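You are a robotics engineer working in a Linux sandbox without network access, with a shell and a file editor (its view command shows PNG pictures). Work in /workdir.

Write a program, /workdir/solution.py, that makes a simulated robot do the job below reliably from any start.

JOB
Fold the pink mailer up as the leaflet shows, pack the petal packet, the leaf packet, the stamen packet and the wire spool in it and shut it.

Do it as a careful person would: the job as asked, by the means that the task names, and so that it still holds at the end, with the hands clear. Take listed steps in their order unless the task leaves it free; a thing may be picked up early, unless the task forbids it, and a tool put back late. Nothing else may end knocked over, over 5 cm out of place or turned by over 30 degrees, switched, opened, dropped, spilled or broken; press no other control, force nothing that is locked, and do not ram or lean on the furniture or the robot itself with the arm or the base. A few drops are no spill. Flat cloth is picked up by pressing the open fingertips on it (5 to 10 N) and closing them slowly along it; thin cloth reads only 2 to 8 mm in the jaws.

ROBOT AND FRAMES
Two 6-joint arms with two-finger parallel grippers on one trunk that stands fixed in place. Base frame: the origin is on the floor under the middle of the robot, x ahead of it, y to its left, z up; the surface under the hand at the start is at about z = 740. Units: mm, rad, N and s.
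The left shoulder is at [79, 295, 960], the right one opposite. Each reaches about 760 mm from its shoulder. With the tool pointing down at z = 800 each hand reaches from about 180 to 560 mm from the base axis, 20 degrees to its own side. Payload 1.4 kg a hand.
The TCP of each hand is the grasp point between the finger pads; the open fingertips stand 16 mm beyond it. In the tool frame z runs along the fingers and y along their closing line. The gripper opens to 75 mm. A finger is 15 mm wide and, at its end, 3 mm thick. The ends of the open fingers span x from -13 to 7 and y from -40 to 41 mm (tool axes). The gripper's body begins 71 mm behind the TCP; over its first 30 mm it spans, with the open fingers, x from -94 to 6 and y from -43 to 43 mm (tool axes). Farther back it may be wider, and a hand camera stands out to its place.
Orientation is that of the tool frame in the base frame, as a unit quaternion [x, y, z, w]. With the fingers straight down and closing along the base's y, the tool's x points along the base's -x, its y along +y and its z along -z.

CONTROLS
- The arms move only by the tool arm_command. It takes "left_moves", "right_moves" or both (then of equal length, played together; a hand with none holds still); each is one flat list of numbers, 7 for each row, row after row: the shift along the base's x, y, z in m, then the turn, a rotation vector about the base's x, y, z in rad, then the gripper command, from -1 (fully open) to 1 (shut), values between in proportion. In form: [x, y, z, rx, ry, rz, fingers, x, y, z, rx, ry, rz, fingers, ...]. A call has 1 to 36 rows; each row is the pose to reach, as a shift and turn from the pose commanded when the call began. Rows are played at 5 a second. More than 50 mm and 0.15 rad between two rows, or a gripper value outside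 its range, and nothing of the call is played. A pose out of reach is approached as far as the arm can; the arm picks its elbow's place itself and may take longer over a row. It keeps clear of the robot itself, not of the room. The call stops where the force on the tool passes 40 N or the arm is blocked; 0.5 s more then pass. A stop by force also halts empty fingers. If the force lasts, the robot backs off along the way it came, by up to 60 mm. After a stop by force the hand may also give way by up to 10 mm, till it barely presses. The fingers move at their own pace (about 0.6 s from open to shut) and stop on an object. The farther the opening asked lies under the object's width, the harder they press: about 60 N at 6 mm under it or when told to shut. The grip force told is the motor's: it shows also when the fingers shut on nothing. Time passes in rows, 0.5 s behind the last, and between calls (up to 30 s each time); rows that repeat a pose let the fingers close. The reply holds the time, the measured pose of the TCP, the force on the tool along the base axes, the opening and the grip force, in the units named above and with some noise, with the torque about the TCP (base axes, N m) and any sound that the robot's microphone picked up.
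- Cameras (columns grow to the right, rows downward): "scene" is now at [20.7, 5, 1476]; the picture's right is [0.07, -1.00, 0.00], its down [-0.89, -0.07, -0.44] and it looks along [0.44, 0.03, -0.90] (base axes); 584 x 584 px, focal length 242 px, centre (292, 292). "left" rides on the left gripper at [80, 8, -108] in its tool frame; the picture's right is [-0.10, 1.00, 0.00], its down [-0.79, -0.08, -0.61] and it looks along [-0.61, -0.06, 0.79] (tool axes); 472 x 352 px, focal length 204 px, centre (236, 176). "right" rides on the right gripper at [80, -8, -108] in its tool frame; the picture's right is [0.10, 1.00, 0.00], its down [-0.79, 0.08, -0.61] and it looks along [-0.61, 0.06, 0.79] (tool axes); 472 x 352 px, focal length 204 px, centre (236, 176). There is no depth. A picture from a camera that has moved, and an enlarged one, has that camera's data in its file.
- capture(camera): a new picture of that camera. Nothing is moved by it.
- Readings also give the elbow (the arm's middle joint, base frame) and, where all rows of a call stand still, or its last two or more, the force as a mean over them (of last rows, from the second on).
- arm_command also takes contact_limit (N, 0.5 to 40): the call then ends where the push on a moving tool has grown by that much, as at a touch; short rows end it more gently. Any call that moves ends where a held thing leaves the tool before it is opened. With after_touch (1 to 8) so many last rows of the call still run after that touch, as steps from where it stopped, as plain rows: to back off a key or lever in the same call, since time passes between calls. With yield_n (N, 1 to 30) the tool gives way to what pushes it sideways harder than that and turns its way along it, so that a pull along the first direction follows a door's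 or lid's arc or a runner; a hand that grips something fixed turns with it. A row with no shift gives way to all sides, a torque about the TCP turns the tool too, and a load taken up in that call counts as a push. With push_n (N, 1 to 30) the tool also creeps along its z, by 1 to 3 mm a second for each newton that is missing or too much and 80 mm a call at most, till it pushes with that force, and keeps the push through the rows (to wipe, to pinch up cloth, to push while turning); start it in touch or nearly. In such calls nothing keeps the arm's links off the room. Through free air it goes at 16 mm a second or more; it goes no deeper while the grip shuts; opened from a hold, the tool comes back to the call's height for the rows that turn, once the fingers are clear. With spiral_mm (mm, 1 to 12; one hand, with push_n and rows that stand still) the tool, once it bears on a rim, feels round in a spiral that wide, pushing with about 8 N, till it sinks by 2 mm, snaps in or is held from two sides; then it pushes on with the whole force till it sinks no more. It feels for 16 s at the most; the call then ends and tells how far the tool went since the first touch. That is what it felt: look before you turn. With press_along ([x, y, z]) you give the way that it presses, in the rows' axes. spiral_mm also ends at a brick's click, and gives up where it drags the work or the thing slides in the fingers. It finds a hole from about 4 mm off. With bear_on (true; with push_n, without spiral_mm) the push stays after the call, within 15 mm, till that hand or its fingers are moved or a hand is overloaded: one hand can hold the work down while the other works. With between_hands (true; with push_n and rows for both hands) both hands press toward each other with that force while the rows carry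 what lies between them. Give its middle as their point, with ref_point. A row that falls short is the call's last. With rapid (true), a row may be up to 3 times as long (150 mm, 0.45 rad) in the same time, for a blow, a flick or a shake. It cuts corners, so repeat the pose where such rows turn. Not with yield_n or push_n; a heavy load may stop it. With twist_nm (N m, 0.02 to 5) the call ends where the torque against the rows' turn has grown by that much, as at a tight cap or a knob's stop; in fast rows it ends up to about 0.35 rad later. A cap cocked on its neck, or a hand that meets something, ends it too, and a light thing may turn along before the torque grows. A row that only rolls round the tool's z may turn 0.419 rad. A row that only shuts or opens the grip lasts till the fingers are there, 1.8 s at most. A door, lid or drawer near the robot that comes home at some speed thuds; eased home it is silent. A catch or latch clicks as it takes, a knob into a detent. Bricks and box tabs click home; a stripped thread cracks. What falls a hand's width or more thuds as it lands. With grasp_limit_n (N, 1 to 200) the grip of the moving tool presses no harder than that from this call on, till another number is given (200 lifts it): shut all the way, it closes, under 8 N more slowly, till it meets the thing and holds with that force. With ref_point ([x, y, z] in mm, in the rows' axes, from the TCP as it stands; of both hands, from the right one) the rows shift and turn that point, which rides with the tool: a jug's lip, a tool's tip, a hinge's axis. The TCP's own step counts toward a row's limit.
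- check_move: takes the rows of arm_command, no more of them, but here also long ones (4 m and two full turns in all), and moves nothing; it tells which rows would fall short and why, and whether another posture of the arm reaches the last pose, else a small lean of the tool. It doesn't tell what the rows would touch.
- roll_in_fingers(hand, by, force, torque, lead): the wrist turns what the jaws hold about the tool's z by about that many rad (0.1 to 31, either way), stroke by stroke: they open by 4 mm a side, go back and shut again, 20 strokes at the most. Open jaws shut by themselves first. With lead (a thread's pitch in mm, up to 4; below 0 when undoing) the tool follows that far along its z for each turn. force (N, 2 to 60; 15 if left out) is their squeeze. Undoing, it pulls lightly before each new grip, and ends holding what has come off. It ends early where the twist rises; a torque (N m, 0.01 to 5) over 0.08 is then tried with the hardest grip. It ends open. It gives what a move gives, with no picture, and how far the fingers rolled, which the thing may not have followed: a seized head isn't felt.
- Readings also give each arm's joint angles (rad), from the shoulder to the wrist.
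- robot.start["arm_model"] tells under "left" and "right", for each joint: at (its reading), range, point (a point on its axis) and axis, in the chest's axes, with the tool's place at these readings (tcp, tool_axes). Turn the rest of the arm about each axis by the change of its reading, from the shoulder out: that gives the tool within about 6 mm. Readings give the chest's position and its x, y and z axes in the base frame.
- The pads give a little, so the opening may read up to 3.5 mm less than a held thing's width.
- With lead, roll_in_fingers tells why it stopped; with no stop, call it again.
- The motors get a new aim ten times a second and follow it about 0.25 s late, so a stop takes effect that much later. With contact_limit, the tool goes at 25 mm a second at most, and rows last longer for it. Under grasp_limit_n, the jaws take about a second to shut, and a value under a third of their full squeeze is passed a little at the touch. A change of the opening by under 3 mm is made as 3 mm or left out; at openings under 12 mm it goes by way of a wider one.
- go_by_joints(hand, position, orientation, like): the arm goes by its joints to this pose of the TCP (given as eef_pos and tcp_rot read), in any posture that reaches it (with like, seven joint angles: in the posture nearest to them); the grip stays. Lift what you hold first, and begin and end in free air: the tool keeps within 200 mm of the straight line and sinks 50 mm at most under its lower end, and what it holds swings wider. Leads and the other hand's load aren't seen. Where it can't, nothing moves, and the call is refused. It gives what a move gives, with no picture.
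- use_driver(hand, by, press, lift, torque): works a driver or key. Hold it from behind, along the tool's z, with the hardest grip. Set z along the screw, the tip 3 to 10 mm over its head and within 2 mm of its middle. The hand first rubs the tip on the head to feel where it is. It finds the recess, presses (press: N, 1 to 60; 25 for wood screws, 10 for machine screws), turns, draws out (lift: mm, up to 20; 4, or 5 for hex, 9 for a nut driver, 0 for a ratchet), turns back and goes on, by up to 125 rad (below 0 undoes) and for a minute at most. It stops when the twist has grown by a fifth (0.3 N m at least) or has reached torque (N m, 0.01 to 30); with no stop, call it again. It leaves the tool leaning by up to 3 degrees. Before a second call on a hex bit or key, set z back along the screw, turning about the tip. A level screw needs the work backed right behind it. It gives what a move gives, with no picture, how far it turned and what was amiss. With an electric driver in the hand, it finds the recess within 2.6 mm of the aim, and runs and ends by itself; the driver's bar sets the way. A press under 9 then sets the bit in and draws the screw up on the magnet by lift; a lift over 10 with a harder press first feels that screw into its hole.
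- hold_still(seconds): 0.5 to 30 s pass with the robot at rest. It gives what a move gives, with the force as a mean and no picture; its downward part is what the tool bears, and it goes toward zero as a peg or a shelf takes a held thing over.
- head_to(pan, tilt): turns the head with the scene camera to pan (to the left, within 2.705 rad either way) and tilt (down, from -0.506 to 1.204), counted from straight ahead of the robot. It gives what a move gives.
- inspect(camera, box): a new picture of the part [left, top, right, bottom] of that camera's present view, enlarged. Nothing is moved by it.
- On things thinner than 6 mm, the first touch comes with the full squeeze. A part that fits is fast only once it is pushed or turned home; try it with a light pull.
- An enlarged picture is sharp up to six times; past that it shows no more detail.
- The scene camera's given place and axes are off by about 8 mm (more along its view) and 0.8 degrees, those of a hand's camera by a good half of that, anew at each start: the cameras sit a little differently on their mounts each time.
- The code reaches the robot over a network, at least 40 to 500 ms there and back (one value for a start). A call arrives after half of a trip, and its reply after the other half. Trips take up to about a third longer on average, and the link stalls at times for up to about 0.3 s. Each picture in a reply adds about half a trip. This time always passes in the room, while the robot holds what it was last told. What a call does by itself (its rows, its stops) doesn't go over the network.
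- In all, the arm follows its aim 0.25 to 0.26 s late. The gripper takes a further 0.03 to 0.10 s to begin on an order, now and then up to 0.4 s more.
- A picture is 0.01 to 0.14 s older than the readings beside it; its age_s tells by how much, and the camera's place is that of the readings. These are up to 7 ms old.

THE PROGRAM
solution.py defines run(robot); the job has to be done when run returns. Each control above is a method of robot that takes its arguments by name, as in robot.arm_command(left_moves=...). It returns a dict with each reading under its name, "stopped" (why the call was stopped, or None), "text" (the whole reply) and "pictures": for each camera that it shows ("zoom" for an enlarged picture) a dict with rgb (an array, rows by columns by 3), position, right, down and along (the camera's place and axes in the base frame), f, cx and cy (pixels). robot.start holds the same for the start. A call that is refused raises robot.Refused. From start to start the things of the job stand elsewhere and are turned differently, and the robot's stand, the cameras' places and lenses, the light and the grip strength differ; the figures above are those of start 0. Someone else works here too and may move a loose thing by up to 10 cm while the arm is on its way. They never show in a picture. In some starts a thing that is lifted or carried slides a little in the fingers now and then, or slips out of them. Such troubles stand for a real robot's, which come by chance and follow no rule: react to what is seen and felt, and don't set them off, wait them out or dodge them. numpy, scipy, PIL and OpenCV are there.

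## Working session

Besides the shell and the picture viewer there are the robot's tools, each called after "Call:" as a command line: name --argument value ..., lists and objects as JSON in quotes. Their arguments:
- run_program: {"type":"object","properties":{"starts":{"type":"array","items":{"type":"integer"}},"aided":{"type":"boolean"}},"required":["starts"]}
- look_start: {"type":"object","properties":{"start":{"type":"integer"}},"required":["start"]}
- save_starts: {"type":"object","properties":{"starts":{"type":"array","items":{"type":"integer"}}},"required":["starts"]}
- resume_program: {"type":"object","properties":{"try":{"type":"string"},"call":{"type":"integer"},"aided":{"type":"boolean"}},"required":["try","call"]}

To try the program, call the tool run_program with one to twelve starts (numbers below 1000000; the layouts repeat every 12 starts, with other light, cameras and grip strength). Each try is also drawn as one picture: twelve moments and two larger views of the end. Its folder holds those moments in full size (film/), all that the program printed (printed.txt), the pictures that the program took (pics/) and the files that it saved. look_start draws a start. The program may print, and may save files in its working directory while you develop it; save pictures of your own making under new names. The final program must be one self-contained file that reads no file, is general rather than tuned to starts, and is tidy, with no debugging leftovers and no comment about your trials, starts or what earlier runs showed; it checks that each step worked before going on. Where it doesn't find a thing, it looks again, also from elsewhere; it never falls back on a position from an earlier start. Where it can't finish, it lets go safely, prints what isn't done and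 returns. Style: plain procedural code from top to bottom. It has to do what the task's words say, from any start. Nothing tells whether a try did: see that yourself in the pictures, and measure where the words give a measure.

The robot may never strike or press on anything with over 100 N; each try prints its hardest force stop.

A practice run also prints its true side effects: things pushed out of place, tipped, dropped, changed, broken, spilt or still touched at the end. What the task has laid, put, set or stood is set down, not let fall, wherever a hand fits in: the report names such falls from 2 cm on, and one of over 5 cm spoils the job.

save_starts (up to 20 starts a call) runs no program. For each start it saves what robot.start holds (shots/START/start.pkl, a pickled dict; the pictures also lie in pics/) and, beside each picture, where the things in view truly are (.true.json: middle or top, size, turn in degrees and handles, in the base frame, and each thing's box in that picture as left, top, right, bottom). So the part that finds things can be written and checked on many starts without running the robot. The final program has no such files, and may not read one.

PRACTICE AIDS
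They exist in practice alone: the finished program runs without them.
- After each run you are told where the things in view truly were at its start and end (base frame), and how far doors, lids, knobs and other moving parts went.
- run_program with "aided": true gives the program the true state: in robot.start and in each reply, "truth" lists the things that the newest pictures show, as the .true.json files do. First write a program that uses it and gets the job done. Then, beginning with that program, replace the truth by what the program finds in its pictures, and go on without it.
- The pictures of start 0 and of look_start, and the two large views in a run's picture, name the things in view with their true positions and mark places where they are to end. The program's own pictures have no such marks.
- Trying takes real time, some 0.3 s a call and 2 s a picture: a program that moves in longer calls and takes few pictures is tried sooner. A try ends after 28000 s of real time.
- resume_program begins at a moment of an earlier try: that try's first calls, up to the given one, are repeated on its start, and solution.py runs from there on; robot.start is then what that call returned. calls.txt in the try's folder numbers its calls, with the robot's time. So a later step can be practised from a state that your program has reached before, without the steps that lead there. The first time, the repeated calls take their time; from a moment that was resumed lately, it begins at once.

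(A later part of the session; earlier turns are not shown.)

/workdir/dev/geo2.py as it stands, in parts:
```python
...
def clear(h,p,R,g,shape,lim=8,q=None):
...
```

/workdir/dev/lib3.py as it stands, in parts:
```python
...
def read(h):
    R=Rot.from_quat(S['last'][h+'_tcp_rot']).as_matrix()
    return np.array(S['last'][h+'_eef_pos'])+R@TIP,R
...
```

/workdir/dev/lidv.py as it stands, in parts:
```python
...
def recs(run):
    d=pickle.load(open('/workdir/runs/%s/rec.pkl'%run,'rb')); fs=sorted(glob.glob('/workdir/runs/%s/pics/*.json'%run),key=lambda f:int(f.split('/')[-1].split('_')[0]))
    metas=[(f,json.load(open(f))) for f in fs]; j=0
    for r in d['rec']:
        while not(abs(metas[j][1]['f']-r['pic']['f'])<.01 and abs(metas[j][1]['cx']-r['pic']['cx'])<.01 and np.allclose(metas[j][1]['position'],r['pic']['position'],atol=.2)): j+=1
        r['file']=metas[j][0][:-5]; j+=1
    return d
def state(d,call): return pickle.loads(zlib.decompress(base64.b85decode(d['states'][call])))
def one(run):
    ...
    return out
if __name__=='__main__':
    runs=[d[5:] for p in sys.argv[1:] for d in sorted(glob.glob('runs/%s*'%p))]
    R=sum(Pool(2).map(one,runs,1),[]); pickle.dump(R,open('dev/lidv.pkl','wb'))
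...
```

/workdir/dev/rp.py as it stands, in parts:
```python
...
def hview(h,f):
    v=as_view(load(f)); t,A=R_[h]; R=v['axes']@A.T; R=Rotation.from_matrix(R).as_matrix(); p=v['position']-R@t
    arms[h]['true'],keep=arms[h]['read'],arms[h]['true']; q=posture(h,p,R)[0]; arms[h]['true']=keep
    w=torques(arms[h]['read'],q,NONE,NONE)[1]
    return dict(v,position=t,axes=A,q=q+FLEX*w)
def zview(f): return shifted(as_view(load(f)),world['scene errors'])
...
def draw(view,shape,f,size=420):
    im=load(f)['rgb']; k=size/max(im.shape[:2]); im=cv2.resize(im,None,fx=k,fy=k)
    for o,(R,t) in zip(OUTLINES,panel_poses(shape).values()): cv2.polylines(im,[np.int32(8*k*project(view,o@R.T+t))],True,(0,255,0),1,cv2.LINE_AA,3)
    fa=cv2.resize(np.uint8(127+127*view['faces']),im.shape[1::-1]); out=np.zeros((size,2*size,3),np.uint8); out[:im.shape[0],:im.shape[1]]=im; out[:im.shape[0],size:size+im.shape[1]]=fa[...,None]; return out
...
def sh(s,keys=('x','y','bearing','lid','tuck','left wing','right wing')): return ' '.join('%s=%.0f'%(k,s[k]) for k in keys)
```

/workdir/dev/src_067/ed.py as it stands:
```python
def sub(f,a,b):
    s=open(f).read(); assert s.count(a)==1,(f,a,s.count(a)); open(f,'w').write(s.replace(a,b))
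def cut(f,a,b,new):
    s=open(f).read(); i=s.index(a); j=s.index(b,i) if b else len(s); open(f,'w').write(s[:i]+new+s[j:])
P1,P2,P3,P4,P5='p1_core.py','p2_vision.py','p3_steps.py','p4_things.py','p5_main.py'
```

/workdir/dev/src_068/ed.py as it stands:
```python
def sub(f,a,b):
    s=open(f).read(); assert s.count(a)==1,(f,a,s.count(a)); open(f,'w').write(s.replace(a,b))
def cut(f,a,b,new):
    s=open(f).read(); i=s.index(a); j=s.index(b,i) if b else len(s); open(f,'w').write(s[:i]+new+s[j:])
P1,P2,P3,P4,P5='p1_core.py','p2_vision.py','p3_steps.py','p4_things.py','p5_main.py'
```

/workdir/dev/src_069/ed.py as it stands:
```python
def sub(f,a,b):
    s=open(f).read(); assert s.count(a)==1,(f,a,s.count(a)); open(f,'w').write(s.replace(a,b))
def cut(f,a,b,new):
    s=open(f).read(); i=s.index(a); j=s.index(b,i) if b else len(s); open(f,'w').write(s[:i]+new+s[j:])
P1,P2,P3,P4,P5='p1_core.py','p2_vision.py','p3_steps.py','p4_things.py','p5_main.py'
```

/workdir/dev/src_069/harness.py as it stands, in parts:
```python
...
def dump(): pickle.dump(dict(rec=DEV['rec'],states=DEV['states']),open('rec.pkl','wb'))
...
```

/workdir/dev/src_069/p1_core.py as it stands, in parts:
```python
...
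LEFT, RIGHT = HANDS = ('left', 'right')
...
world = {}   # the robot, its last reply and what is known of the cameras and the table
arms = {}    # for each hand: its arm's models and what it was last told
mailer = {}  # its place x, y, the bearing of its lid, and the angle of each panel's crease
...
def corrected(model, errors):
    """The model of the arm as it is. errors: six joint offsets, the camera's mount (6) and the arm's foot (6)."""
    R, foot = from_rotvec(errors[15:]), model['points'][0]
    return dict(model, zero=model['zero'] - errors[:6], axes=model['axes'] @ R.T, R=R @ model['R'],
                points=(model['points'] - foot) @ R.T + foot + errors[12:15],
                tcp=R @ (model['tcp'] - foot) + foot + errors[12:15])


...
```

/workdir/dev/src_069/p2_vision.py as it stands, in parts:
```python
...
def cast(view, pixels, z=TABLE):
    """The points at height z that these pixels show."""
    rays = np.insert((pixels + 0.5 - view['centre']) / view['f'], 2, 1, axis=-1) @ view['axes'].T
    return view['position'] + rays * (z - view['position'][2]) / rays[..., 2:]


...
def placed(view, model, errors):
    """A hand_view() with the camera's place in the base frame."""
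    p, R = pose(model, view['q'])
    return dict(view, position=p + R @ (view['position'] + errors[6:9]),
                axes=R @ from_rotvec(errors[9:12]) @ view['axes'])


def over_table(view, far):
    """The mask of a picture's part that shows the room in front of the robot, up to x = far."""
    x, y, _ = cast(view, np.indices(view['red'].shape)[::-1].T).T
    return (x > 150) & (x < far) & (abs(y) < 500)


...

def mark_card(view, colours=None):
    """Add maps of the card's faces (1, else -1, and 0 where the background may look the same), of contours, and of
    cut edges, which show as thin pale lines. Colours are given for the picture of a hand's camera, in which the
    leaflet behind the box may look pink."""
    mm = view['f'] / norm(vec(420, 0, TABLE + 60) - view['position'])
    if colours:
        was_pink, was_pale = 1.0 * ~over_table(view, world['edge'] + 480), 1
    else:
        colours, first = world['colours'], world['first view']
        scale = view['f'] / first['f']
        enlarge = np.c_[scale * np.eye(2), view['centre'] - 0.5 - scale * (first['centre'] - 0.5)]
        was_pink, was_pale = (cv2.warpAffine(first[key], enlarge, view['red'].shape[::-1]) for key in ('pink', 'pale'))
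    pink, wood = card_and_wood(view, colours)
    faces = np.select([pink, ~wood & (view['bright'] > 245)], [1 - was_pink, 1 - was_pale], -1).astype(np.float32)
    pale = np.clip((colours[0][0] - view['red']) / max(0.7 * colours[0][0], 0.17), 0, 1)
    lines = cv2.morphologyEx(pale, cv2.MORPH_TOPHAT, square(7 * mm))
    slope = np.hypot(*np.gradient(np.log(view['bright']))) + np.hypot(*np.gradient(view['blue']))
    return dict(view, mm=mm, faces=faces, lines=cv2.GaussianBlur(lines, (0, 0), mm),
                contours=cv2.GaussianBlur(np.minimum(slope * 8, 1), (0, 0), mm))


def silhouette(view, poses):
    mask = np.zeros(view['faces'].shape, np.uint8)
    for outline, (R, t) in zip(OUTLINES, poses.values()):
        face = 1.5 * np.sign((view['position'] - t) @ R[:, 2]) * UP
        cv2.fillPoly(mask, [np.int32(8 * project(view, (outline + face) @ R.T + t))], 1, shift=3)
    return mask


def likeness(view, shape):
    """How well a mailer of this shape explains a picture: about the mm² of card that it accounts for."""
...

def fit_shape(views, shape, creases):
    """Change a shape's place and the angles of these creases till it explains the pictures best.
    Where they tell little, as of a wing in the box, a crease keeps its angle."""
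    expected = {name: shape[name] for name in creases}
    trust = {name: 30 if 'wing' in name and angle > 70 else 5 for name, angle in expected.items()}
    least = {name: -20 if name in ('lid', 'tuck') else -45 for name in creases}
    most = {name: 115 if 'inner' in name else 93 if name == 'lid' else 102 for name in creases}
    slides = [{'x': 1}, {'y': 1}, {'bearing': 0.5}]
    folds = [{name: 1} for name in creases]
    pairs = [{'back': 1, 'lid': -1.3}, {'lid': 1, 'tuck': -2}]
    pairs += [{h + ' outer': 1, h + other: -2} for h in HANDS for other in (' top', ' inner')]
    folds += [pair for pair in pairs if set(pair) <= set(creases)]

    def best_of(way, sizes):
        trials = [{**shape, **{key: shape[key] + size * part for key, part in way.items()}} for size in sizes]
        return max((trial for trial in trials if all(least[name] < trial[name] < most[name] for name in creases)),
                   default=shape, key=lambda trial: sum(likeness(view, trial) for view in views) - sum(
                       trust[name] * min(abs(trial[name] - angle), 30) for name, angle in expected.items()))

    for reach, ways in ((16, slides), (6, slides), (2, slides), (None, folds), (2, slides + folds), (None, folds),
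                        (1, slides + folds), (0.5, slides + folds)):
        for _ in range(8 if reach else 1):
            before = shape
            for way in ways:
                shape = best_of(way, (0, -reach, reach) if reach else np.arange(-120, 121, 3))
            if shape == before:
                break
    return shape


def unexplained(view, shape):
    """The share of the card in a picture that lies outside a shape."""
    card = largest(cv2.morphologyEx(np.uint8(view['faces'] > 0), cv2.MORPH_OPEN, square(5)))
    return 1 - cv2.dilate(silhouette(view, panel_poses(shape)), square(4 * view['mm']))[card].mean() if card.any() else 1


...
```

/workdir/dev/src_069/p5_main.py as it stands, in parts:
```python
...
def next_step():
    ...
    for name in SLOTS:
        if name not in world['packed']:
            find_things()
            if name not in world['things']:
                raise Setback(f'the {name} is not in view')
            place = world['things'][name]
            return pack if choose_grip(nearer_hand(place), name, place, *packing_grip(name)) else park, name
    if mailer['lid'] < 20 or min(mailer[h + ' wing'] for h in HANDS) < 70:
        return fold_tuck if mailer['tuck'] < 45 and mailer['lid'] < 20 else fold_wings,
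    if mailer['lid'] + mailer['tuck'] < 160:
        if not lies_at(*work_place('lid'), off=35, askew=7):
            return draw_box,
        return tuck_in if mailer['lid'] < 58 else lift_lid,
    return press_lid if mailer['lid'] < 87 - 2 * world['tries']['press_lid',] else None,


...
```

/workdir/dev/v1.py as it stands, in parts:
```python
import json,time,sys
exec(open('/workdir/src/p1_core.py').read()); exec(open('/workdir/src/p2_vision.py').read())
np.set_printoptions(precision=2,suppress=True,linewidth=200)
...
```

```bash
cd /workdir; cat src/p1_core.py; cat src/p4_things.py
```

```text
"""Folds the pink mailer as its leaflet shows, packs the three packets and the spool in it and shuts it.

Lengths are in mm, forces in N and angles in degrees, but for the joints' angles, which are in rad.
A hand's pose is the point p between its fingertips and its tool axes R.
The mailer's frame lies on the table under the middle of its floor: X to the right, Y toward the lid, Z up.
"""
from collections import Counter
from itertools import product

import cv2
import numpy as np
from scipy.ndimage import map_coordinates
from scipy.optimize import least_squares
from scipy.spatial.transform import Rotation

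TABLE = 740.0
UP = np.array([0, 0, 1.0])
NONE = np.zeros(3)
COMPASS = np.array([(1.0, 0, 0), (0, 1, 0), (-1, 0, 0), (0, -1, 0)])
LEFT, RIGHT = HANDS = ('left', 'right')
SIDE = {LEFT: 1, RIGHT: -1}
OTHER = {LEFT: RIGHT, RIGHT: LEFT}

world = {}   # the robot, its last reply and what is known of the cameras and the table
arms = {}    # for each hand: its arm's models and what it was last told
mailer = {}  # its place x, y, the bearing of its lid, and the angle of each panel's crease


class Setback(Exception):
    """A step did not go as planned."""


# ---------------------------------------------------------------- geometry

def vec(*values):
    return np.array(values, float)


def norm(v):
    return np.linalg.norm(v, axis=-1)


def wrap(angle, period=360):
    return (angle + period / 2) % period - period / 2


def level(angle):
    """The level unit vector at this angle from x."""
    return vec(np.cos(np.radians(angle)), np.sin(np.radians(angle)), 0)


def turn(axis, angle):
    """The rotation by this angle about a unit axis."""
    K = np.array([[0, -axis[2], axis[1]], [axis[2], 0, -axis[0]], [-axis[1], axis[0], 0]])
    return np.eye(3) + np.sin(np.radians(angle)) * K + (1 - np.cos(np.radians(angle))) * K @ K


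def to_rotvec(R):
    return Rotation.from_matrix(R).as_rotvec()


def from_rotvec(v):
    return Rotation.from_rotvec(v).as_matrix()


def tool(roll=0, toward=0, lean=0):
    """Tool axes of a hand that points down, is rolled about the vertical and then leans toward a bearing."""
    return turn(level(toward + 90), lean) @ turn(UP, roll) @ np.diag([-1., 1, -1])


# ---------------------------------------------------------------- the mailer's shape

def mirror(outline):
    return [(-X, Y) for X, Y in outline[::-1]]


def cut_blank():
    """For each panel: the panel it hangs on, a point of their crease, the way out across it, and its outline."""
    panels = {}
    for name, parent, Y, way, half in (
            ('floor', None, 0, 0, [(98.3, -56.5), (98.3, 56.5)]),
            ('front', 'floor', -56.5, -1, [(0.1, -107.5), (7.4, -110.6), (10.5, -118), (94.8, -118), (94.8, -56.5)]),
            ('back', 'floor', 56.5, 1, [(94.8, 56.5), (94.8, 117.5), (86.8, 119.5)]),
            ('lid', 'back', 119.5, 1, [(86.8, 119.5), (86.8, 229.6)]),
            ('tuck', 'lid', 229.6, 1, [(81.8, 229.6), (81.8, 266.5), (79.2, 276), (72.2, 283.6), (62, 286.6)])):
        panels[name] = parent, vec(0, Y, 0), vec(0, way, 0), half + mirror(half)
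    for h in HANDS:
        for name, parent, outline in (
                (' outer', 'floor', [(98.3, -57.8), (161.2, -57.8), (161.2, 57.8), (98.3, 57.8)]),
                (' top', h + ' outer', [(161.2, -53.8), (168, -53.8), (168, 53.8), (161.2, 53.8)]),
                (' inner', h + ' top', [(168, -53.8), (227.6, -50.4), (227.6, 50.4), (168, 53.8)]),
                (' front ear', 'front', [(94.8, -116.5), (122, -114.6), (146, -100.8), (146, -63), (142.5, -59.5),
                                         (94.8, -59.5)]),
                (' back ear', 'back', [(94.8, 59.5), (142.5, 59.5), (146, 63), (146, 101.3), (122, 115.6),
                                       (94.8, 117.5)]),
                (' wing', 'lid', [(86.8, 122), (99, 124.6), (114.2, 134.7), (126.8, 149), (140.2, 168.5),
                                  (140.2, 203.7), (86.8, 222.6)])):
            out = vec(-SIDE[h], 0, 0)
            panels[h + name] = parent, out * outline[0][0], out, mirror(outline) if h == LEFT else outline
    return panels


PANELS = cut_blank()


def panel_poses(shape):
    """For each panel the rotation and shift that take a point of the flat blank into the base frame."""
    poses = {'floor': (turn(UP, shape['bearing'] - 90), vec(shape['x'], shape['y'], TABLE + 1.5))}
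    for name, (parent, crease, out, _) in PANELS.items():
        if parent:
            R, t = poses[parent]
            folded = R @ turn((out[1], -out[0], 0), shape[name])
            poses[name] = folded, t + (R - folded) @ crease
    return poses


def on_panel(name, X, Y, angles=()):
    """A point of a panel and the normal of its inner face, with some creases at other angles than they are now."""
    R, t = panel_poses({**mailer, **dict(angles)})[name]
    return t + R @ vec(X, Y, 0), R[:, 2]


def along(X, Y, Z=0):
    """A vector of the mailer's frame in the base frame."""
    return turn(UP, mailer['bearing'] - 90) @ vec(X, Y, Z)


def at(X, Y, Z=0):
    """A point of the mailer's frame in the base frame."""
    return vec(mailer['x'], mailer['y'], TABLE) + along(X, Y, Z)


def local(p):
    """A point of the base frame in the mailer's frame."""
    return (p - at(0, 0)) @ turn(UP, mailer['bearing'] - 90)


def aim(roll=0, toward=0, lean=0, h=LEFT):
    """tool() counted from the lid's bearing; mirrored if h is the right hand."""
    return tool(mailer['bearing'] + SIDE[h] * roll, mailer['bearing'] + SIDE[h] * toward, lean)


# ---------------------------------------------------------------- the arms

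TIP = vec(0, 0, 16)                                    # the point between the fingertips, from the TCP
JOINTS = [0, 1, 3, 4, 5, 6]
STIFFNESS = vec(80, 80, 80, 10, 10, 10)                # of the motors, N m / rad
FLEX = 0.125 / STIFFNESS                               # of the links behind them, rad / N m
STICTION = vec(5.5, 20, 14.5, 12, 12, 11.5) / 1000     # how far a joint stays behind its aim
BIAS = vec(0, -2, -2, 0, 0, 0) / 1000
BACKLASH = 0.0017
WEIGHTS = vec(1.4, 1.0, 0.45, 0.4, 0.75) * 9.81
HULL = np.array([(x, y, z) for x, half, z in ((10, 56, -78), (-94, 56, -78), (98, 21, -108), (98, 21, -142))
                 for y in (-half, half)], float)       # corners of the gripper's body and of its camera


def arm_model(given):
    limits = np.array(given['range'])[JOINTS] + [0.06, -0.06]
    limits[2, 0] = 0.55  # a straighter elbow may flip over
    axes = np.array(given['axis'])[JOINTS]
    return dict(zero=np.array(given['at'])[JOINTS], limits=limits, axes=axes / norm(axes)[:, None],
                points=np.array(given['point'])[JOINTS] + 960 * UP, tcp=np.array(given['tcp']) + 960 * UP,
                R=Rotation.from_matrix(np.array(given['tool_axes']).T).as_matrix())


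def corrected(model, errors):
    """The model of the arm as it is. errors: six joint offsets, the camera's mount (6) and the arm's foot (6)."""
    R, foot = from_rotvec(errors[15:]), model['points'][0]
    return dict(model, zero=model['zero'] - errors[:6], axes=model['axes'] @ R.T, R=R @ model['R'],
                points=(model['points'] - foot) @ R.T + foot + errors[12:15],
                tcp=R @ (model['tcp'] - foot) + foot + errors[12:15])


def chain(model, q):
    """The hand's pose at these joint angles, and each joint's axis and a point on it."""
    R, t, axes, points = np.eye(3), NONE, [], []
    for axis, point, angle in zip(model['axes'], model['points'], np.degrees(q - model['zero'])):
        axes.append(R @ axis)
        points.append(R @ point + t)
        R = R @ turn(axis, angle)
        t = points[-1] - R @ point
    return R @ (model['tcp'] + model['R'] @ TIP) + t, R @ model['R'], np.array(axes), np.array(points)


def pose(model, q):
    return chain(model, q)[:2]


def torques(model, q, force, point):
    """Joint torques of a force at a point of the hand, and those of the arm's own weight."""
    p, R, axes, points = chain(model, q)
    pushing = np.cross(axes, p + R @ point - points) @ force
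    centres = np.vstack([(points[1:-1] + points[2:]) / 2, points[5] + 45 * R[:, 2]])
    levers = np.array([WEIGHTS[max(j - 1, 0):] @ (centres[max(j - 1, 0):] - points[j]) for j in range(6)])
    return pushing / 1000, np.cross(levers, axes)[:, 2] / 1000


def joints_for(model, p, R, q):
    """Joint angles near q for a pose, and by how many mm and degrees they miss it. The lean gives way first."""
    low, high = model['limits'].T
    for _ in range(60):
        now, axes_now, axes, points = chain(model, q)
        miss = np.r_[p - now, 40 * to_rotvec(R @ axes_now.T)]
        J, free = np.vstack([np.cross(axes, now - points).T, 40 * axes.T]), np.ones(6, bool)
        for _ in range(3):
            step = np.linalg.solve((J * free).T @ (J * free) + (2 + miss @ miss / 20) * np.eye(6), (J * free).T @ miss)
            stuck = ((q <= low) & (step < 0)) | ((q >= high) & (step > 0))
            if not stuck.any():
                break
            free &= ~stuck
        if abs(step).max() < 2e-5:
            break
        q = np.clip(q + step * min(1, 0.2 / abs(step).max()), low, high)
    return q, norm(miss[:3]), np.degrees(norm(miss[3:]) / 40)


def posture(h, p, R):
    """joints_for() in the arm's usual posture, from wherever the arm is now."""
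    model, tries = arms[h]['true'], []
    for roll in (0, -1.5, 1.5):
        tries.append(joints_for(model, p, R, vec(model['zero'][0], 0.3, 1.6, 1.0, 1.57, roll)))
        if sum(tries[-1][1:]) < 0.2:
            break
    return min(tries, key=lambda found: sum(found[1:]))


def within_reach(h, p, R, floor=25):
    """Whether the hand can take this pose at ease, its body clear of the table and of the robot's own plate."""
    if (p + HULL @ R.T)[:, 2].min() < TABLE + floor:
        return False
    q, off, askew = posture(h, p, R)
    p, R = pose(arms[h]['read'], q)
    from_plate = norm(np.maximum(abs(p + HULL @ R.T) - (160, 450, 850), 0)).min()
    return off + askew < 0.5 and from_plate > 26 and abs(q[:, None] - arms[h]['true']['limits']).min() > 0.08


def motor_angles(h):
    return np.array(world['reply'][h + '_joint angles'])[JOINTS]


def link_angles(h):
    """The links' angles: those read at the motors, with flex and backlash."""
    arm, q = arms[h], motor_angles(h)
    pushing, weight = torques(arm['read'], q, arm['F'], arm['at'])
    return q + FLEX * (weight - pushing) - BACKLASH * arm['way']


def where(h):
    return pose(arms[h]['true'], link_angles(h))


def opening(h):
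    return world['reply'][h + '_opening']


def take_stock(h):
    """Count the arm's next moves from where it is."""
    arm, R = arms[h], Rotation.from_quat(world['reply'][h + '_tcp_rot']).as_matrix()
    arm.update(told=(world['reply'][h + '_eef_pos'] + R @ TIP, R), motors=motor_angles(h), way=np.zeros(6), F=NONE,
               at=NONE, g=opening(h))
    arm.update(q=link_angles(h), p=where(h)[0], R=where(h)[1])


def lay_rows(h, way_points, speed):
    """Rows along way points. A way point may give: a place p, a shift `by` from it, tool axes R, the opening g,
    a force F that the hand is to exert at its point `at`, a speed v (mm a row) or a number of rows n, and `swing`
    to turn the hand as its joints have it. What it leaves out stays as it was."""
    model, last, rows = arms[h]['true'], arms[h], []
    for point in way_points:
        goal = {key: point.get(key, last[key]) for key in ('p', 'R', 'g', 'F', 'at')}
        goal['p'] = goal['p'] + point.get('by', NONE)
        q, pace = last['q'], point.get('v', speed)
        twist = to_rotvec(goal['R'] @ last['R'].T)
        swing = (posture(h, goal['p'], goal['R']) if point.get('swing') else joints_for(model, goal['p'], goal['R'], q))[0] - q
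        length, angle = norm(goal['p'] - last['p']), max(norm(twist), abs(swing).max())
        n = point.get('n') or int(np.ceil(max(1, length / pace, angle / min(0.13, pace * 0.008))))
        parts = list(np.arange(1, n + 1) / n)
        if point is way_points[-1] and 'n' not in point and length + 200 * angle > 8 * n:
            parts[-1:] = 1 - vec(0.4, 0.12, 0) / n
        for t in parts:
            p, R = last['p'] + (goal['p'] - last['p']) * t, from_rotvec(twist * t) @ last['R']
            if point.get('swing') and t < 1:
                q = last['q'] + swing * t
                R = pose(model, q)[1]
            q, off, _ = joints_for(model, p, R, q)
            if off > 25:
                raise Setback(f'the {h} hand does not reach')
            rows.append(dict(goal, q=q, p=p, R=R, F=last['F'] + (goal['F'] - last['F']) * t))
        last = rows[-1]
    return rows


def allow_for_softness(h, rows):
    """Give each row the motor angles that bring the soft, sticking arm to its pose with its force."""
    model, last = arms[h]['read'], arms[h]
    for row in rows:
        row['way'] = np.clip(last['way'] + (row['q'] - last['q']) / 0.0015, -1, 1)
        pushing, weight = torques(model, row['q'], row['F'], row['at'])
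        motors = row['q'] + pushing / STIFFNESS + FLEX * (pushing - weight) + row['way'] * (STICTION + BACKLASH) + BIAS
        row['motors'] = np.clip(motors, model['limits'][:, 0] - 0.05, model['limits'][:, 1] + 0.05)
        row['told'] = pose(model, row['motors'])
        last = row


def change(old, new):
    """Shift (m) and turn of the TCP between two poses."""
    return np.r_[(new[0] - old[0] - (new[1] - old[1]) @ TIP) / 1000, to_rotvec(new[1] @ old[1].T)]


def move(ways, speed=30, **options):
    """Take the hands, together, along their way points; ways holds one or a list of them for each hand that moves."""
    rows = {h: lay_rows(h, way if isinstance(way, list) else [way], speed) for h, way in ways.items()}
    count = max(map(len, rows.values()))
    for h in rows:
        rows[h] += [dict(rows[h][-1]) for _ in range(count - len(rows[h]))]
        allow_for_softness(h, rows[h])
    steps, last = [], arms
    for i in range(count):
        step = {h: rows[h][i] for h in rows}
        changes = np.array([change(last[h]['told'], step[h]['told']) for h in rows])
        parts = int(np.ceil(max(norm(changes[:, :3]).max() / 0.044, norm(changes[:, 3:]).max() / 0.135)))
        for j in range(1, parts):
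            between = {h: last[h]['motors'] + (step[h]['motors'] - last[h]['motors']) * j / parts for h in rows}
            steps.append({h: dict(step[h], motors=q, told=pose(arms[h]['read'], q)) for h, q in between.items()})
        steps.append(step)
        last = step
    for i in range(0, len(steps), 36):
        play(steps[i:i + 36], options)


def play(steps, options):
    moves = {h + '_moves': [float(x) for step in steps
                            for x in (*change(arms[h]['told'], step[h]['told']), 1 - 2 * min(step[h]['g'], 75) / 75)]
             for h in steps[0]}
    reply = world['reply'] = world['robot'].arm_command(**moves, **options)
    world['clicks'][world['listening']] += (reply.get('heard') or '').count('click')
    for h, row in steps[-1].items():
        arms[h].update(row)
    if reply['stopped'] or 'short' in reply['text'] or 'reach' in reply['text']:
        for h in steps[0]:
            take_stock(h)
        raise Setback(reply['stopped'] or f"a move of the {' and '.join(steps[0])} hand fell short")


def aim_anew(h):
    """After a stop the arm's aim is only roughly known: give it one."""
    reply = world['reply']
    place = dict(position=list(reply[h + '_eef_pos']), orientation=list(reply[h + '_tcp_rot']))
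    take_stock(h)
    world['reply'] = world['robot'].go_by_joints(hand=h, like=list(reply[h + '_joint angles']), **place)


def wait(seconds):
    world['reply'] = world['robot'].hold_still(seconds=seconds)


def stand_by(*hands, x=330, y=380):
    """Bring hands to where they do not hide the mailer."""
    move({h: dict(p=vec(x, SIDE[h] * y, 930), R=tool(), F=NONE, swing=True) for h in hands or HANDS}, speed=42)


def clear_view():
    """Bring the hands to where they hide nothing on the table."""
    stand_by(x=210, y=470)


# ---------------------------------------------------------------- the things to pack

# For each thing, in the order of packing: where the fingertips come down in the box, how far they then slide, the
# hand's lean, and how far in front of the thing's middle they grip it.
SLOTS = {'petal packet': ((-41, 0), (0, 0), 30, 5), 'leaf packet': ((14, 0), (-19, 0), 30, 4),
         'stamen packet': ((43, 6), (0, 5), 30, 13), 'wire spool': ((45, -27), (0, 4), 18, 0)}
GRIP_HEIGHT = 6


def nearer_hand(place):
    return LEFT if place[1] > 0 else RIGHT


def find_things():
    """Note the place of each thing that is not packed. What the head does not see, the hands look for."""
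    clear_view()
    overview = table_view()
    places = {name: locate(name, overview) for name in SIZES if name not in world['packed']}
    stand_by()
    for name, h in product(places, HANDS):
        if places[name] is None:
            places[name] = seen_from_hand(h, name)
    world['things'] = {name: place for name, place in places.items() if place is not None}


def free_of_others(name, points, margin):
    return all(norm(np.array(points)[:, :2] - place[:2]).min() > np.hypot(*SIZES[other][:2]) / 2 + margin
               for other, place in world['things'].items() if other != name)


def round_thing(place, twist, span, lean, ahead):
    """The way point of the open hand round a thing, rolled by `twist` against it."""
    roll = place[2] + twist
    return dict(p=vec(*place[:2], TABLE + GRIP_HEIGHT) - ahead * level(roll), R=tool(roll, roll + 180, lean),
                g=min(span + 28, 75), at=NONE)


def choose_grip(h, name, place, leans, exact, ahead=0):
    """The last arguments of round_thing() for a grip that the hand can take, or None.
    If exact, the jaws close squarely on the long sides."""
    length, width, _ = SIZES[name]
    if length == width:
        twists = [(wrap(roll - place[2]), width) for roll in (0, -30, 30, -60, 60, -90, 90, -120, 120)]
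    else:
        twists = [(0, width)] + [(12, width), (-12, width), (90, length)] * (not exact)
        twists = [(twist + flip, span) for twist, span in twists for flip in (0, 180)]
    for grip in ((*twist, lean, ahead) for twist in twists for lean in leans):
        p, R, g, _ = round_thing(place, *grip).values()
        if (free_of_others(name, [p + R[:, 1] * g / 2, p - R[:, 1] * g / 2], 10)
                and within_reach(h, p, R) and within_reach(h, p + 40 * UP, R)):
            return grip
    return None


def take_thing(h, name, *manner):
    """Hover over a thing till the hand's camera shows it at rest, grip it and lift it a little."""
    place = world['things'][name]
    for _ in range(4):
        grip = choose_grip(h, name, place, *manner)
        if grip is None:
            break
        move({h: [dict(round_thing(place, *grip), by=40 * UP, swing=True), dict(n=1)]}, speed=40)
        before, place = place, seen_from_hand(h, name, place)
        if place is None:
            break
        place[2] = before[2] + wrap(place[2] - before[2], 180) * (name != 'wire spool')
        if norm(place - before) < 16:
            point = round_thing(place, *grip)
            move({h: [dict(point, by=28 * UP, n=2), dict(point, v=12)]})
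            move({h: dict(g=0, n=7)}, grasp_limit_n=12)
            if min(abs(opening(h) + 1 - span) for span in (grip[1], SIZES[name][2])) > 6:
                break
            move({h: dict(by=28 * UP, v=14)})
            return grip
    raise Setback(f'the {name} could not be gripped')


def set_down(h, name, way, clearance):
    """Carry what the hand holds along way points, set it down and let go."""
    move({h: way}, speed=25)
    if opening(h) < 10:
        raise Setback(f'the {name} has slipped out')
    move({h: [dict(F=-1.0 * UP, n=2), dict(g=opening(h) + clearance, n=4), dict(F=NONE, n=1), dict(by=90 * UP, v=18)]})


def park(name):
    """Put a thing aside, out of the way of the folding and ready to be packed."""
    h = nearer_hand(world['things'][name])
    spots = [vec(400 + x, y * SIDE[h], TABLE + GRIP_HEIGHT) for y in (440, 480) for x in (0, 105, 50, 150)]
    spots = [spot for spot in spots if free_of_others(name, [spot], 55)
             and on_table((spot + 35 * COMPASS)[:, :2]).all()]
    if not spots:
        raise Setback(f'there is no room for the {name}')
    twist, _, lean, _ = take_thing(h, name, (15, 0, 30, -24, 40), False)
    rolls = (-30 * SIDE[h], 0) if name == 'wire spool' else sorted((wrap(twist), wrap(twist + 180)), key=abs)
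    poses = [(spot, tool(roll + off, roll + off + 180, lean)) for off in (0, 25, -25, 50, -50, 90)
             for spot in spots for roll in rolls]
    p, R = next((pose for pose in poses if within_reach(h, *pose)), (arms[h]['p'] - 28 * UP, arms[h]['R']))
    set_down(h, name, [dict(p=p + 28 * UP, R=R, swing=True), dict(p=p, v=10)], 20)


def packing_grip(name):
    """choose_grip()'s last arguments for a grip that fits into the box."""
    return SLOTS[name][2:3], True, SLOTS[name][3]


def pack(name):
    """Take a thing, lift it over the side wall and set it down in its slot."""
    h, ((X, Y), slide, lean, _) = nearer_hand(world['things'][name]), SLOTS[name]
    take_thing(h, name, *packing_grip(name))
    set_down(h, name, [dict(p=beside(h, 190, Y - 15, 34), R=aim(0, 180, lean), swing=True),
                       dict(p=beside(h, 170, Y - 15, 88)), dict(p=at(X, Y - 15, 88)), dict(p=at(X, Y, 84), v=8),
                       dict(p=at(X, Y, 30), v=12), dict(by=-UP * (25 - GRIP_HEIGHT), v=7),
                       dict(by=along(*slide), n=5), dict(by=-2 * UP, n=2)], 9)


def in_box(view, name):
    for hull in coloured_patches(view, name, world['colours']):
        X, Y, _ = local(cast(view, hull[:, 0], TABLE + 20).mean(0))
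        if abs(X) < 80 and abs(Y) < 50:
            return True
    return False
```

```bash
cd /workdir; cat > dev/x67.py <<'EOF'
src=open('dev/lidv.py').read().split("def one(run)")[0]
exec(src)
def show(run,call):
    d=recs(run); calls=sorted(d['states'])
    for i,r in enumerate(d['rec']):
        if r['by']!='side_view' or r['call']!=call: continue
        z=d['rec'][i-1]; c=min([c for c in calls if c>=r['call']],default=None)
        s=state(d,c); prev=state(d,max(k for k in calls if k<r['call'])); world.update(s['world'])
        for k in('pink','pale','table'): world['first view'][k]=np.float32(world['first view'][k])
        A=s['arms'][LEFT]; arms[LEFT].update(A,true=corrected(A['read'],A['errors']))
        creases=[n for n in('lid','tuck','left wing','right wing') if n in prev['world']['creased']|s['world']['creased']]
        mailer.clear(); mailer.update(r['mailer']); v=mark_card(zview(z['file'])); sv=mark_card(placed(hview(LEFT,r['file']),arms[LEFT]['true'],A['errors']),A['colours'])
        f=fit_shape([v,sv],{**mailer,**{n:z['mailer'][n] for n in creases}},creases); t=r['truth']
        print(sh(f), 'truth',t['lid'],t['tuck'], 'expected', z['mailer']['lid'], z['mailer']['tuck'])
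        for tk in range(30,90,6): print(tk,*['%.0f'%likeness(u,{**f,'tuck':tk}) for u in(v,sv)], '|',*['%.0f'%likeness(u,{**f,'tuck':tk,'lid':t['lid']}) for u in(v,sv)])
        return np.hstack([draw(v,f,z['file']),draw(sv,f,r['file'])])
outs=[show('073_start67',536),show('073_start158',436)]
cv2.imwrite('v.png',np.vstack(outs)[...,::-1])
EOF
OMP_NUM_THREADS=1 python3 dev/x67.py
```

```text
x=421 y=-2 bearing=-1 lid=-4 tuck=44 left wing=-1 right wing=-10 truth -6.6 64.8 expected -6 66
30 27008 22557 | 24740 20713
36 28196 23926 | 26131 22198
42 29518 24073 | 27395 23785
48 29129 24042 | 27954 23796
54 29137 24078 | 27652 23804
60 29162 24059 | 27675 23854
66 29510 23303 | 27700 23966
72 29270 22567 | 28202 23370
78 29275 22087 | 27829 22670
84 29289 21538 | 27832 22172
x=423 y=-1 bearing=-1 lid=2 tuck=36 left wing=0 right wing=-8 truth 0.4 59.7 expected -6 66
30 26066 20410 | 24303 19739
36 27441 20379 | 25633 20416
42 27156 20349 | 26045 20247
48 27116 20495 | 25784 20336
54 27116 20712 | 25764 20501
60 27645 20117 | 25789 20765
66 27171 19078 | 26371 19968
72 27167 18362 | 25833 19228
78 27175 17836 | 25832 18452
84 27243 17442 | 25904 18054
```

View /workdir/v.png

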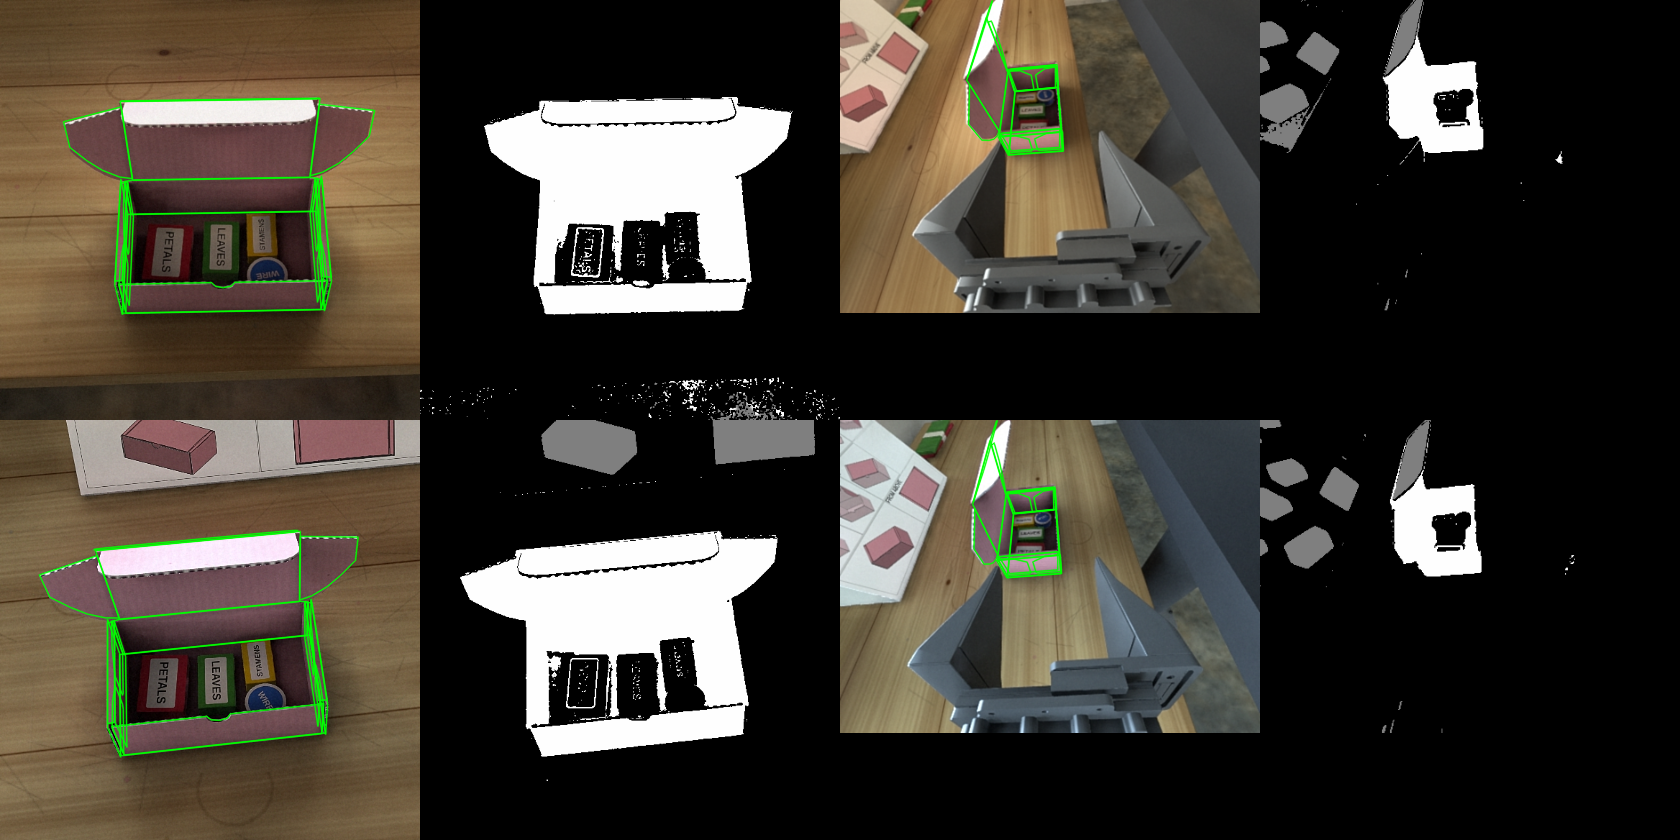

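```bash
cd /workdir; ls -d runs/*/ | sed 's/_start.*//' | sort | uniq -c | tail -14; for r in 062 063 064 065 066 067 069 070 071 072; do ls runs/${r}_*/rec.pkl 2>/dev/null | wc -l; done; nproc
```

```text
      1 runs/053
      1 runs/054
      1 runs/055
      1 runs/056
      1 runs/057
      1 runs/058
      1 runs/059
      1 runs/060
      1 runs/061
     12 runs/062
     12 runs/066
     12 runs/067
     12 runs/068
     12 runs/073
12
0
0
0
12
12
0
0
0
0
2
```

```bash
cd /workdir; cp -r src dev/src_073; cat > dev/lidw.py <<'EOF'
src=open('dev/lidv.py').read().split("def one(run)")[0]
exec(src)
P2=open('src/p2_vision.py').read()
def part(a,b): return P2[P2.index(a):P2.index(b)]
MC=part('def mark_card','def silhouette'); FS=part('def fit_shape','def unexplained')
V={'base':(MC,FS)}
FS2=FS.replace("30 if 'wing' in name and angle > 70 else 5","30 if 'wing' in name and angle > 70 else 20 if name == 'tuck' else 5"); assert FS2!=FS
MC2=MC.replace("was_pink, was_pale = 1.0 * ~over_table(view, world['edge'] + 480), 1","x = cast(view, np.indices(view['red'].shape)[::-1].T).T[0]; was_pink = 1.0 * ((x > world['edge'] + 480) | (x < 150)); was_pale = 0.5 + was_pink / 2"); assert MC2!=MC
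MC3=MC.replace("was_pink, was_pale = 1.0 * ~over_table(view, world['edge'] + 480), 1","was_pink = was_pale = 1.0 * ~over_table(view, world['edge'] + 480)")
V.update(prior=(MC,FS2),half=(MC2,FS),both=(MC2,FS2),same=(MC3,FS2))
def one(run):
    try: d=recs(run)
    except Exception as e: print(run,e); return []
    out=[]; calls=sorted(d['states'])
    for i,r in enumerate(d['rec']):
        if r['by']!='side_view': continue
        z=d['rec'][i-1]; c=min([c for c in calls if c>=r['call']],default=None)
        if c is None: continue
        s=state(d,c); prev=state(d,max(k for k in calls if k<r['call'])); world.update(s['world']); world.setdefault('edge',250)
        for k in('pink','pale','table'):
            if k in world['first view']: world['first view'][k]=np.float32(world['first view'][k])
        A=s['arms'][LEFT]; arms[LEFT].update(A,true=corrected(A['read'],A['errors']))
        creases=[n for n in('lid','tuck','left wing','right wing') if n in prev['world']['creased']|s['world']['creased']]
        t=r['truth']; row=[]
        for name,(mc,fs) in V.items():
            exec(mc,globals()); exec(fs,globals())
            mailer.clear(); mailer.update(r['mailer']); v=mark_card(zview(z['file'])); sv=mark_card(placed(hview(LEFT,r['file']),arms[LEFT]['true'],A['errors']),A['colours'])
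            f=fit_shape([v,sv],{**mailer,**{n:z['mailer'][n] for n in creases}},creases); row+=[f['lid']-t['lid'],f['tuck']-t['tuck']]
        out.append((run,r['call'],t['lid'],t['tuck'],*row))
    return out
if __name__=='__main__':
    runs=[d[5:] for p in sys.argv[1:] for d in sorted(glob.glob('runs/%s*'%p))]
    R=sum(Pool(2).map(one,runs,1),[]); pickle.dump(R,open('dev/lidw.pkl','wb'))
    A=np.array([r[2:] for r in R]); print(list(V))
    for lo,hi in((-30,20),(20,75),(75,100)):
        B=A[(A[:,0]>lo)&(A[:,0]<=hi)]; print(lo,hi,len(B),'\n mean',B.mean(0),'\n sd  ',B.std(0),'\n max ',abs(B).max(0))
    for r in R:
        if max(max(np.abs(r[4::2])),max(np.abs(r[5::2]))/2)>6: print(*[x if isinstance(x,str) else round(x) for x in r])
EOF
time OMP_NUM_THREADS=1 python3 dev/lidw.py 073 067 066 2>&1 | tail -50
```

```text
['base', 'prior', 'half', 'both', 'same']
-30 20 41 
 mean [-1.8 60.7 -0.5 -1.5 -0.6  2.2 -0.4  1.8 -0.8  2.8 -0.7  3.1] 
 sd   [ 2.7  9.9  3.  10.8  3.   5.3  3.   4.5  3.   4.2  2.9  3.5] 
 max  [ 6.7 66.8  6.2 25.6  6.2 21.3  6.1 10.6  6.2 13.7  6.2 13.7]
20 75 36 
 mean [46.7 65.4  1.6 -1.4  1.6 -1.2  1.6 -1.4  1.6 -1.1  1.6 -1.1] 
 sd   [ 7.1 11.5  1.1  2.1  1.   1.9  1.1  2.1  1.   1.8  1.   1.8] 
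 max  [ 73.  104.2   3.    5.7   3.    5.2   3.    5.7   3.    4.6   3.    4.6]
75 100 42 
 mean [91.3 88.3 -2.5 -0.1 -2.6 -0.6 -2.5 -0.1 -2.6 -0.6 -2.6 -0.6] 
 sd   [0.1 0.1 3.3 4.6 3.2 2.8 3.3 4.6 3.2 2.8 3.2 2.8] 
 max  [91.5 88.4  9.  10.9  8.3  6.2  9.  10.9  8.3  6.2  8.3  6.2]
073_start158 436 0 60 2 -24 2 -1 3 -6 2 -1 2 -1
073_start158 467 91 88 -8 7 -8 6 -8 7 -8 6 -8 6
073_start200 410 1 62 -6 7 -5 5 -6 6 -5 5 -5 5
073_start201 443 91 88 -8 1 -8 1 -8 1 -8 1 -8 1
073_start208 484 1 60 -6 14 -6 14 -2 5 -6 14 -6 14
073_start61 476 92 88 -7 2 -7 2 -7 2 -7 2 -7 2
073_start61 485 92 88 -8 2 -8 2 -8 2 -8 2 -8 2
073_start67 428 0 61 2 -26 2 -3 2 -5 0 3 0 2
073_start67 446 -5 64 2 -22 2 1 3 -8 3 -8 2 1
073_start67 464 -6 64 3 -21 3 0 3 -1 3 0 3 0
073_start67 482 -6 64 3 -22 3 -3 3 -8 3 -3 3 -3
073_start67 500 -6 65 2 -21 2 -1 1 2 1 2 1 2
073_start67 518 -6 65 3 -22 2 0 1 2 1 2 1 2
073_start67 536 -7 65 3 -21 3 -21 3 -7 3 -7 1 3
067_start52 411 1 61 -6 11 -6 11 -3 9 -3 9 -6 11
067_start52 442 91 88 -8 2 -8 2 -8 2 -8 2 -8 2
067_start55 422 1 61 -6 10 -6 10 -6 10 -6 10 -6 10
067_start55 453 91 88 -7 2 -7 2 -7 2 -7 2 -7 2
067_start55 462 92 88 -9 2 -8 2 -9 2 -8 2 -8 2
066_start47 435 91 88 -8 4 -8 3 -8 4 -8 3 -8 3
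real	6m20.755s
user	12m14.428s
sys	0m1.120s
```

```bash
cd /workdir/src; python3 - <<'EOF'
from ed import *
sub(P2,"was_pink, was_pale = 1.0 * ~over_table(view, world['edge'] + 480), 1","was_pink = was_pale = 1.0 * ~over_table(view, world['edge'] + 480)")
sub(P2,"30 if 'wing' in name and angle > 70 else 5 for","30 if 'wing' in name and angle > 70 else 20 if name == 'tuck' else 5\n             for")
sub(P5,"""        return fold_tuck if mailer['tuck'] < 45 and mailer['lid'] < 20 else fold_wings,""",
"""        unfolded = mailer['tuck'] < 55 - 12 * world['tries']['fold_tuck',]
        return fold_tuck if unfolded and mailer['lid'] < 20 else fold_wings,""")
EOF
cd ..; grep -n "trust = " -A2 src/p2_vision.py; grep -E "^LOOK|^STEP" runs/073_start202/log.txt | cut -c1-150 | sed -n 1,44p
```

```text
172:    trust = {name: 30 if 'wing' in name and angle > 70 else 20 if name == 'tuck' else 5
173-             for name, angle in expected.items()}
174-    least = {name: -20 if name in ('lid', 'tuck') else -45 for name in creases}
STEP calibrate
LOOK #55 t=114 x=334 y=89 b=-6 u0.000 | ERR  
LOOK #57 t=116 x=334 y=89 b=-6 u0.000 | ERR  
STEP park leaf packet
LOOK #74 t=150 x=334 y=89 b=-6 u0.000 | ERR  
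STEP park petal packet
LOOK #91 t=182 x=334 y=89 b=-6 u0.000 | ERR  
STEP park stamen packet
LOOK #108 t=215 x=334 y=89 b=-6 u0.000 | ERR  
STEP park wire spool
LOOK #125 t=250 x=334 y=89 b=-6 u0.000 | ERR  
STEP slide_blank 390 40 -60
LOOK #138 t=276 x=313 y=60 b=-15 u0.000 | ERR  
STEP slide_blank 390 40 -60
LOOK #151 t=303 x=307 y=39 b=-16 u0.000 | ERR  
STEP slide_blank 390 40 -60
LOOK #164 t=328 x=308 y=35 b=-18 u0.000 | ERR  
STEP slide_blank 390 40 -60
LOOK #177 t=354 x=306 y=33 b=-19 u0.000 | ERR  
STEP slide_blank 390 40 -60
LOOK #190 t=380 x=307 y=33 b=-20 u0.000 | ERR  
STEP slide_blank 390 40 -60
LOOK #203 t=405 x=310 y=34 b=-23 u0.000 | ERR  
STEP slide_blank 390 40 -60
LOOK #216 t=431 x=322 y=34 b=-30 u0.000 | ERR  
STEP slide_blank 390 40 -60
LOOK #229 t=456 x=314 y=41 b=-38 u0.000 | ERR  
STEP slide_blank 390 40 -60
LOOK #242 t=482 x=335 y=44 b=-43 u0.000 | ERR  
STEP slide_blank 390 40 -60
LOOK #255 t=508 x=343 y=46 b=-49 u0.000 | ERR  
STEP slide_blank 390 40 -60
LOOK #268 t=534 x=364 y=45 b=-56 u0.000 | ERR  
STEP slide_blank 390 40 -60
LOOK #281 t=558 x=377 y=43 b=-57 u0.001 | ERR  
STEP raise_front
LOOK #301 t=605 F=50 x=377 y=40 b=-58 u0.000 | ERR  
STEP fold_front
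LOOK #309 t=641 F=81 x=378 y=40 b=-58 u0.001 | ERR  
STEP raise_back
LOOK #323 t=696 F=81 K=52 lid=1 LW=1 RW=10 x=389 y=49 b=-41 u0.002 | ERR lid+5 x-2 y-3 
STEP fold_back
LOOK #335 t=748 F=76 K=92 lid=1 Lbe=-21 LW=1 Rbe=-24 RW=6 x=390 y=51 b=-42 u0.000 | ERR  
STEP fold_ears right Rbe,Rfe
```

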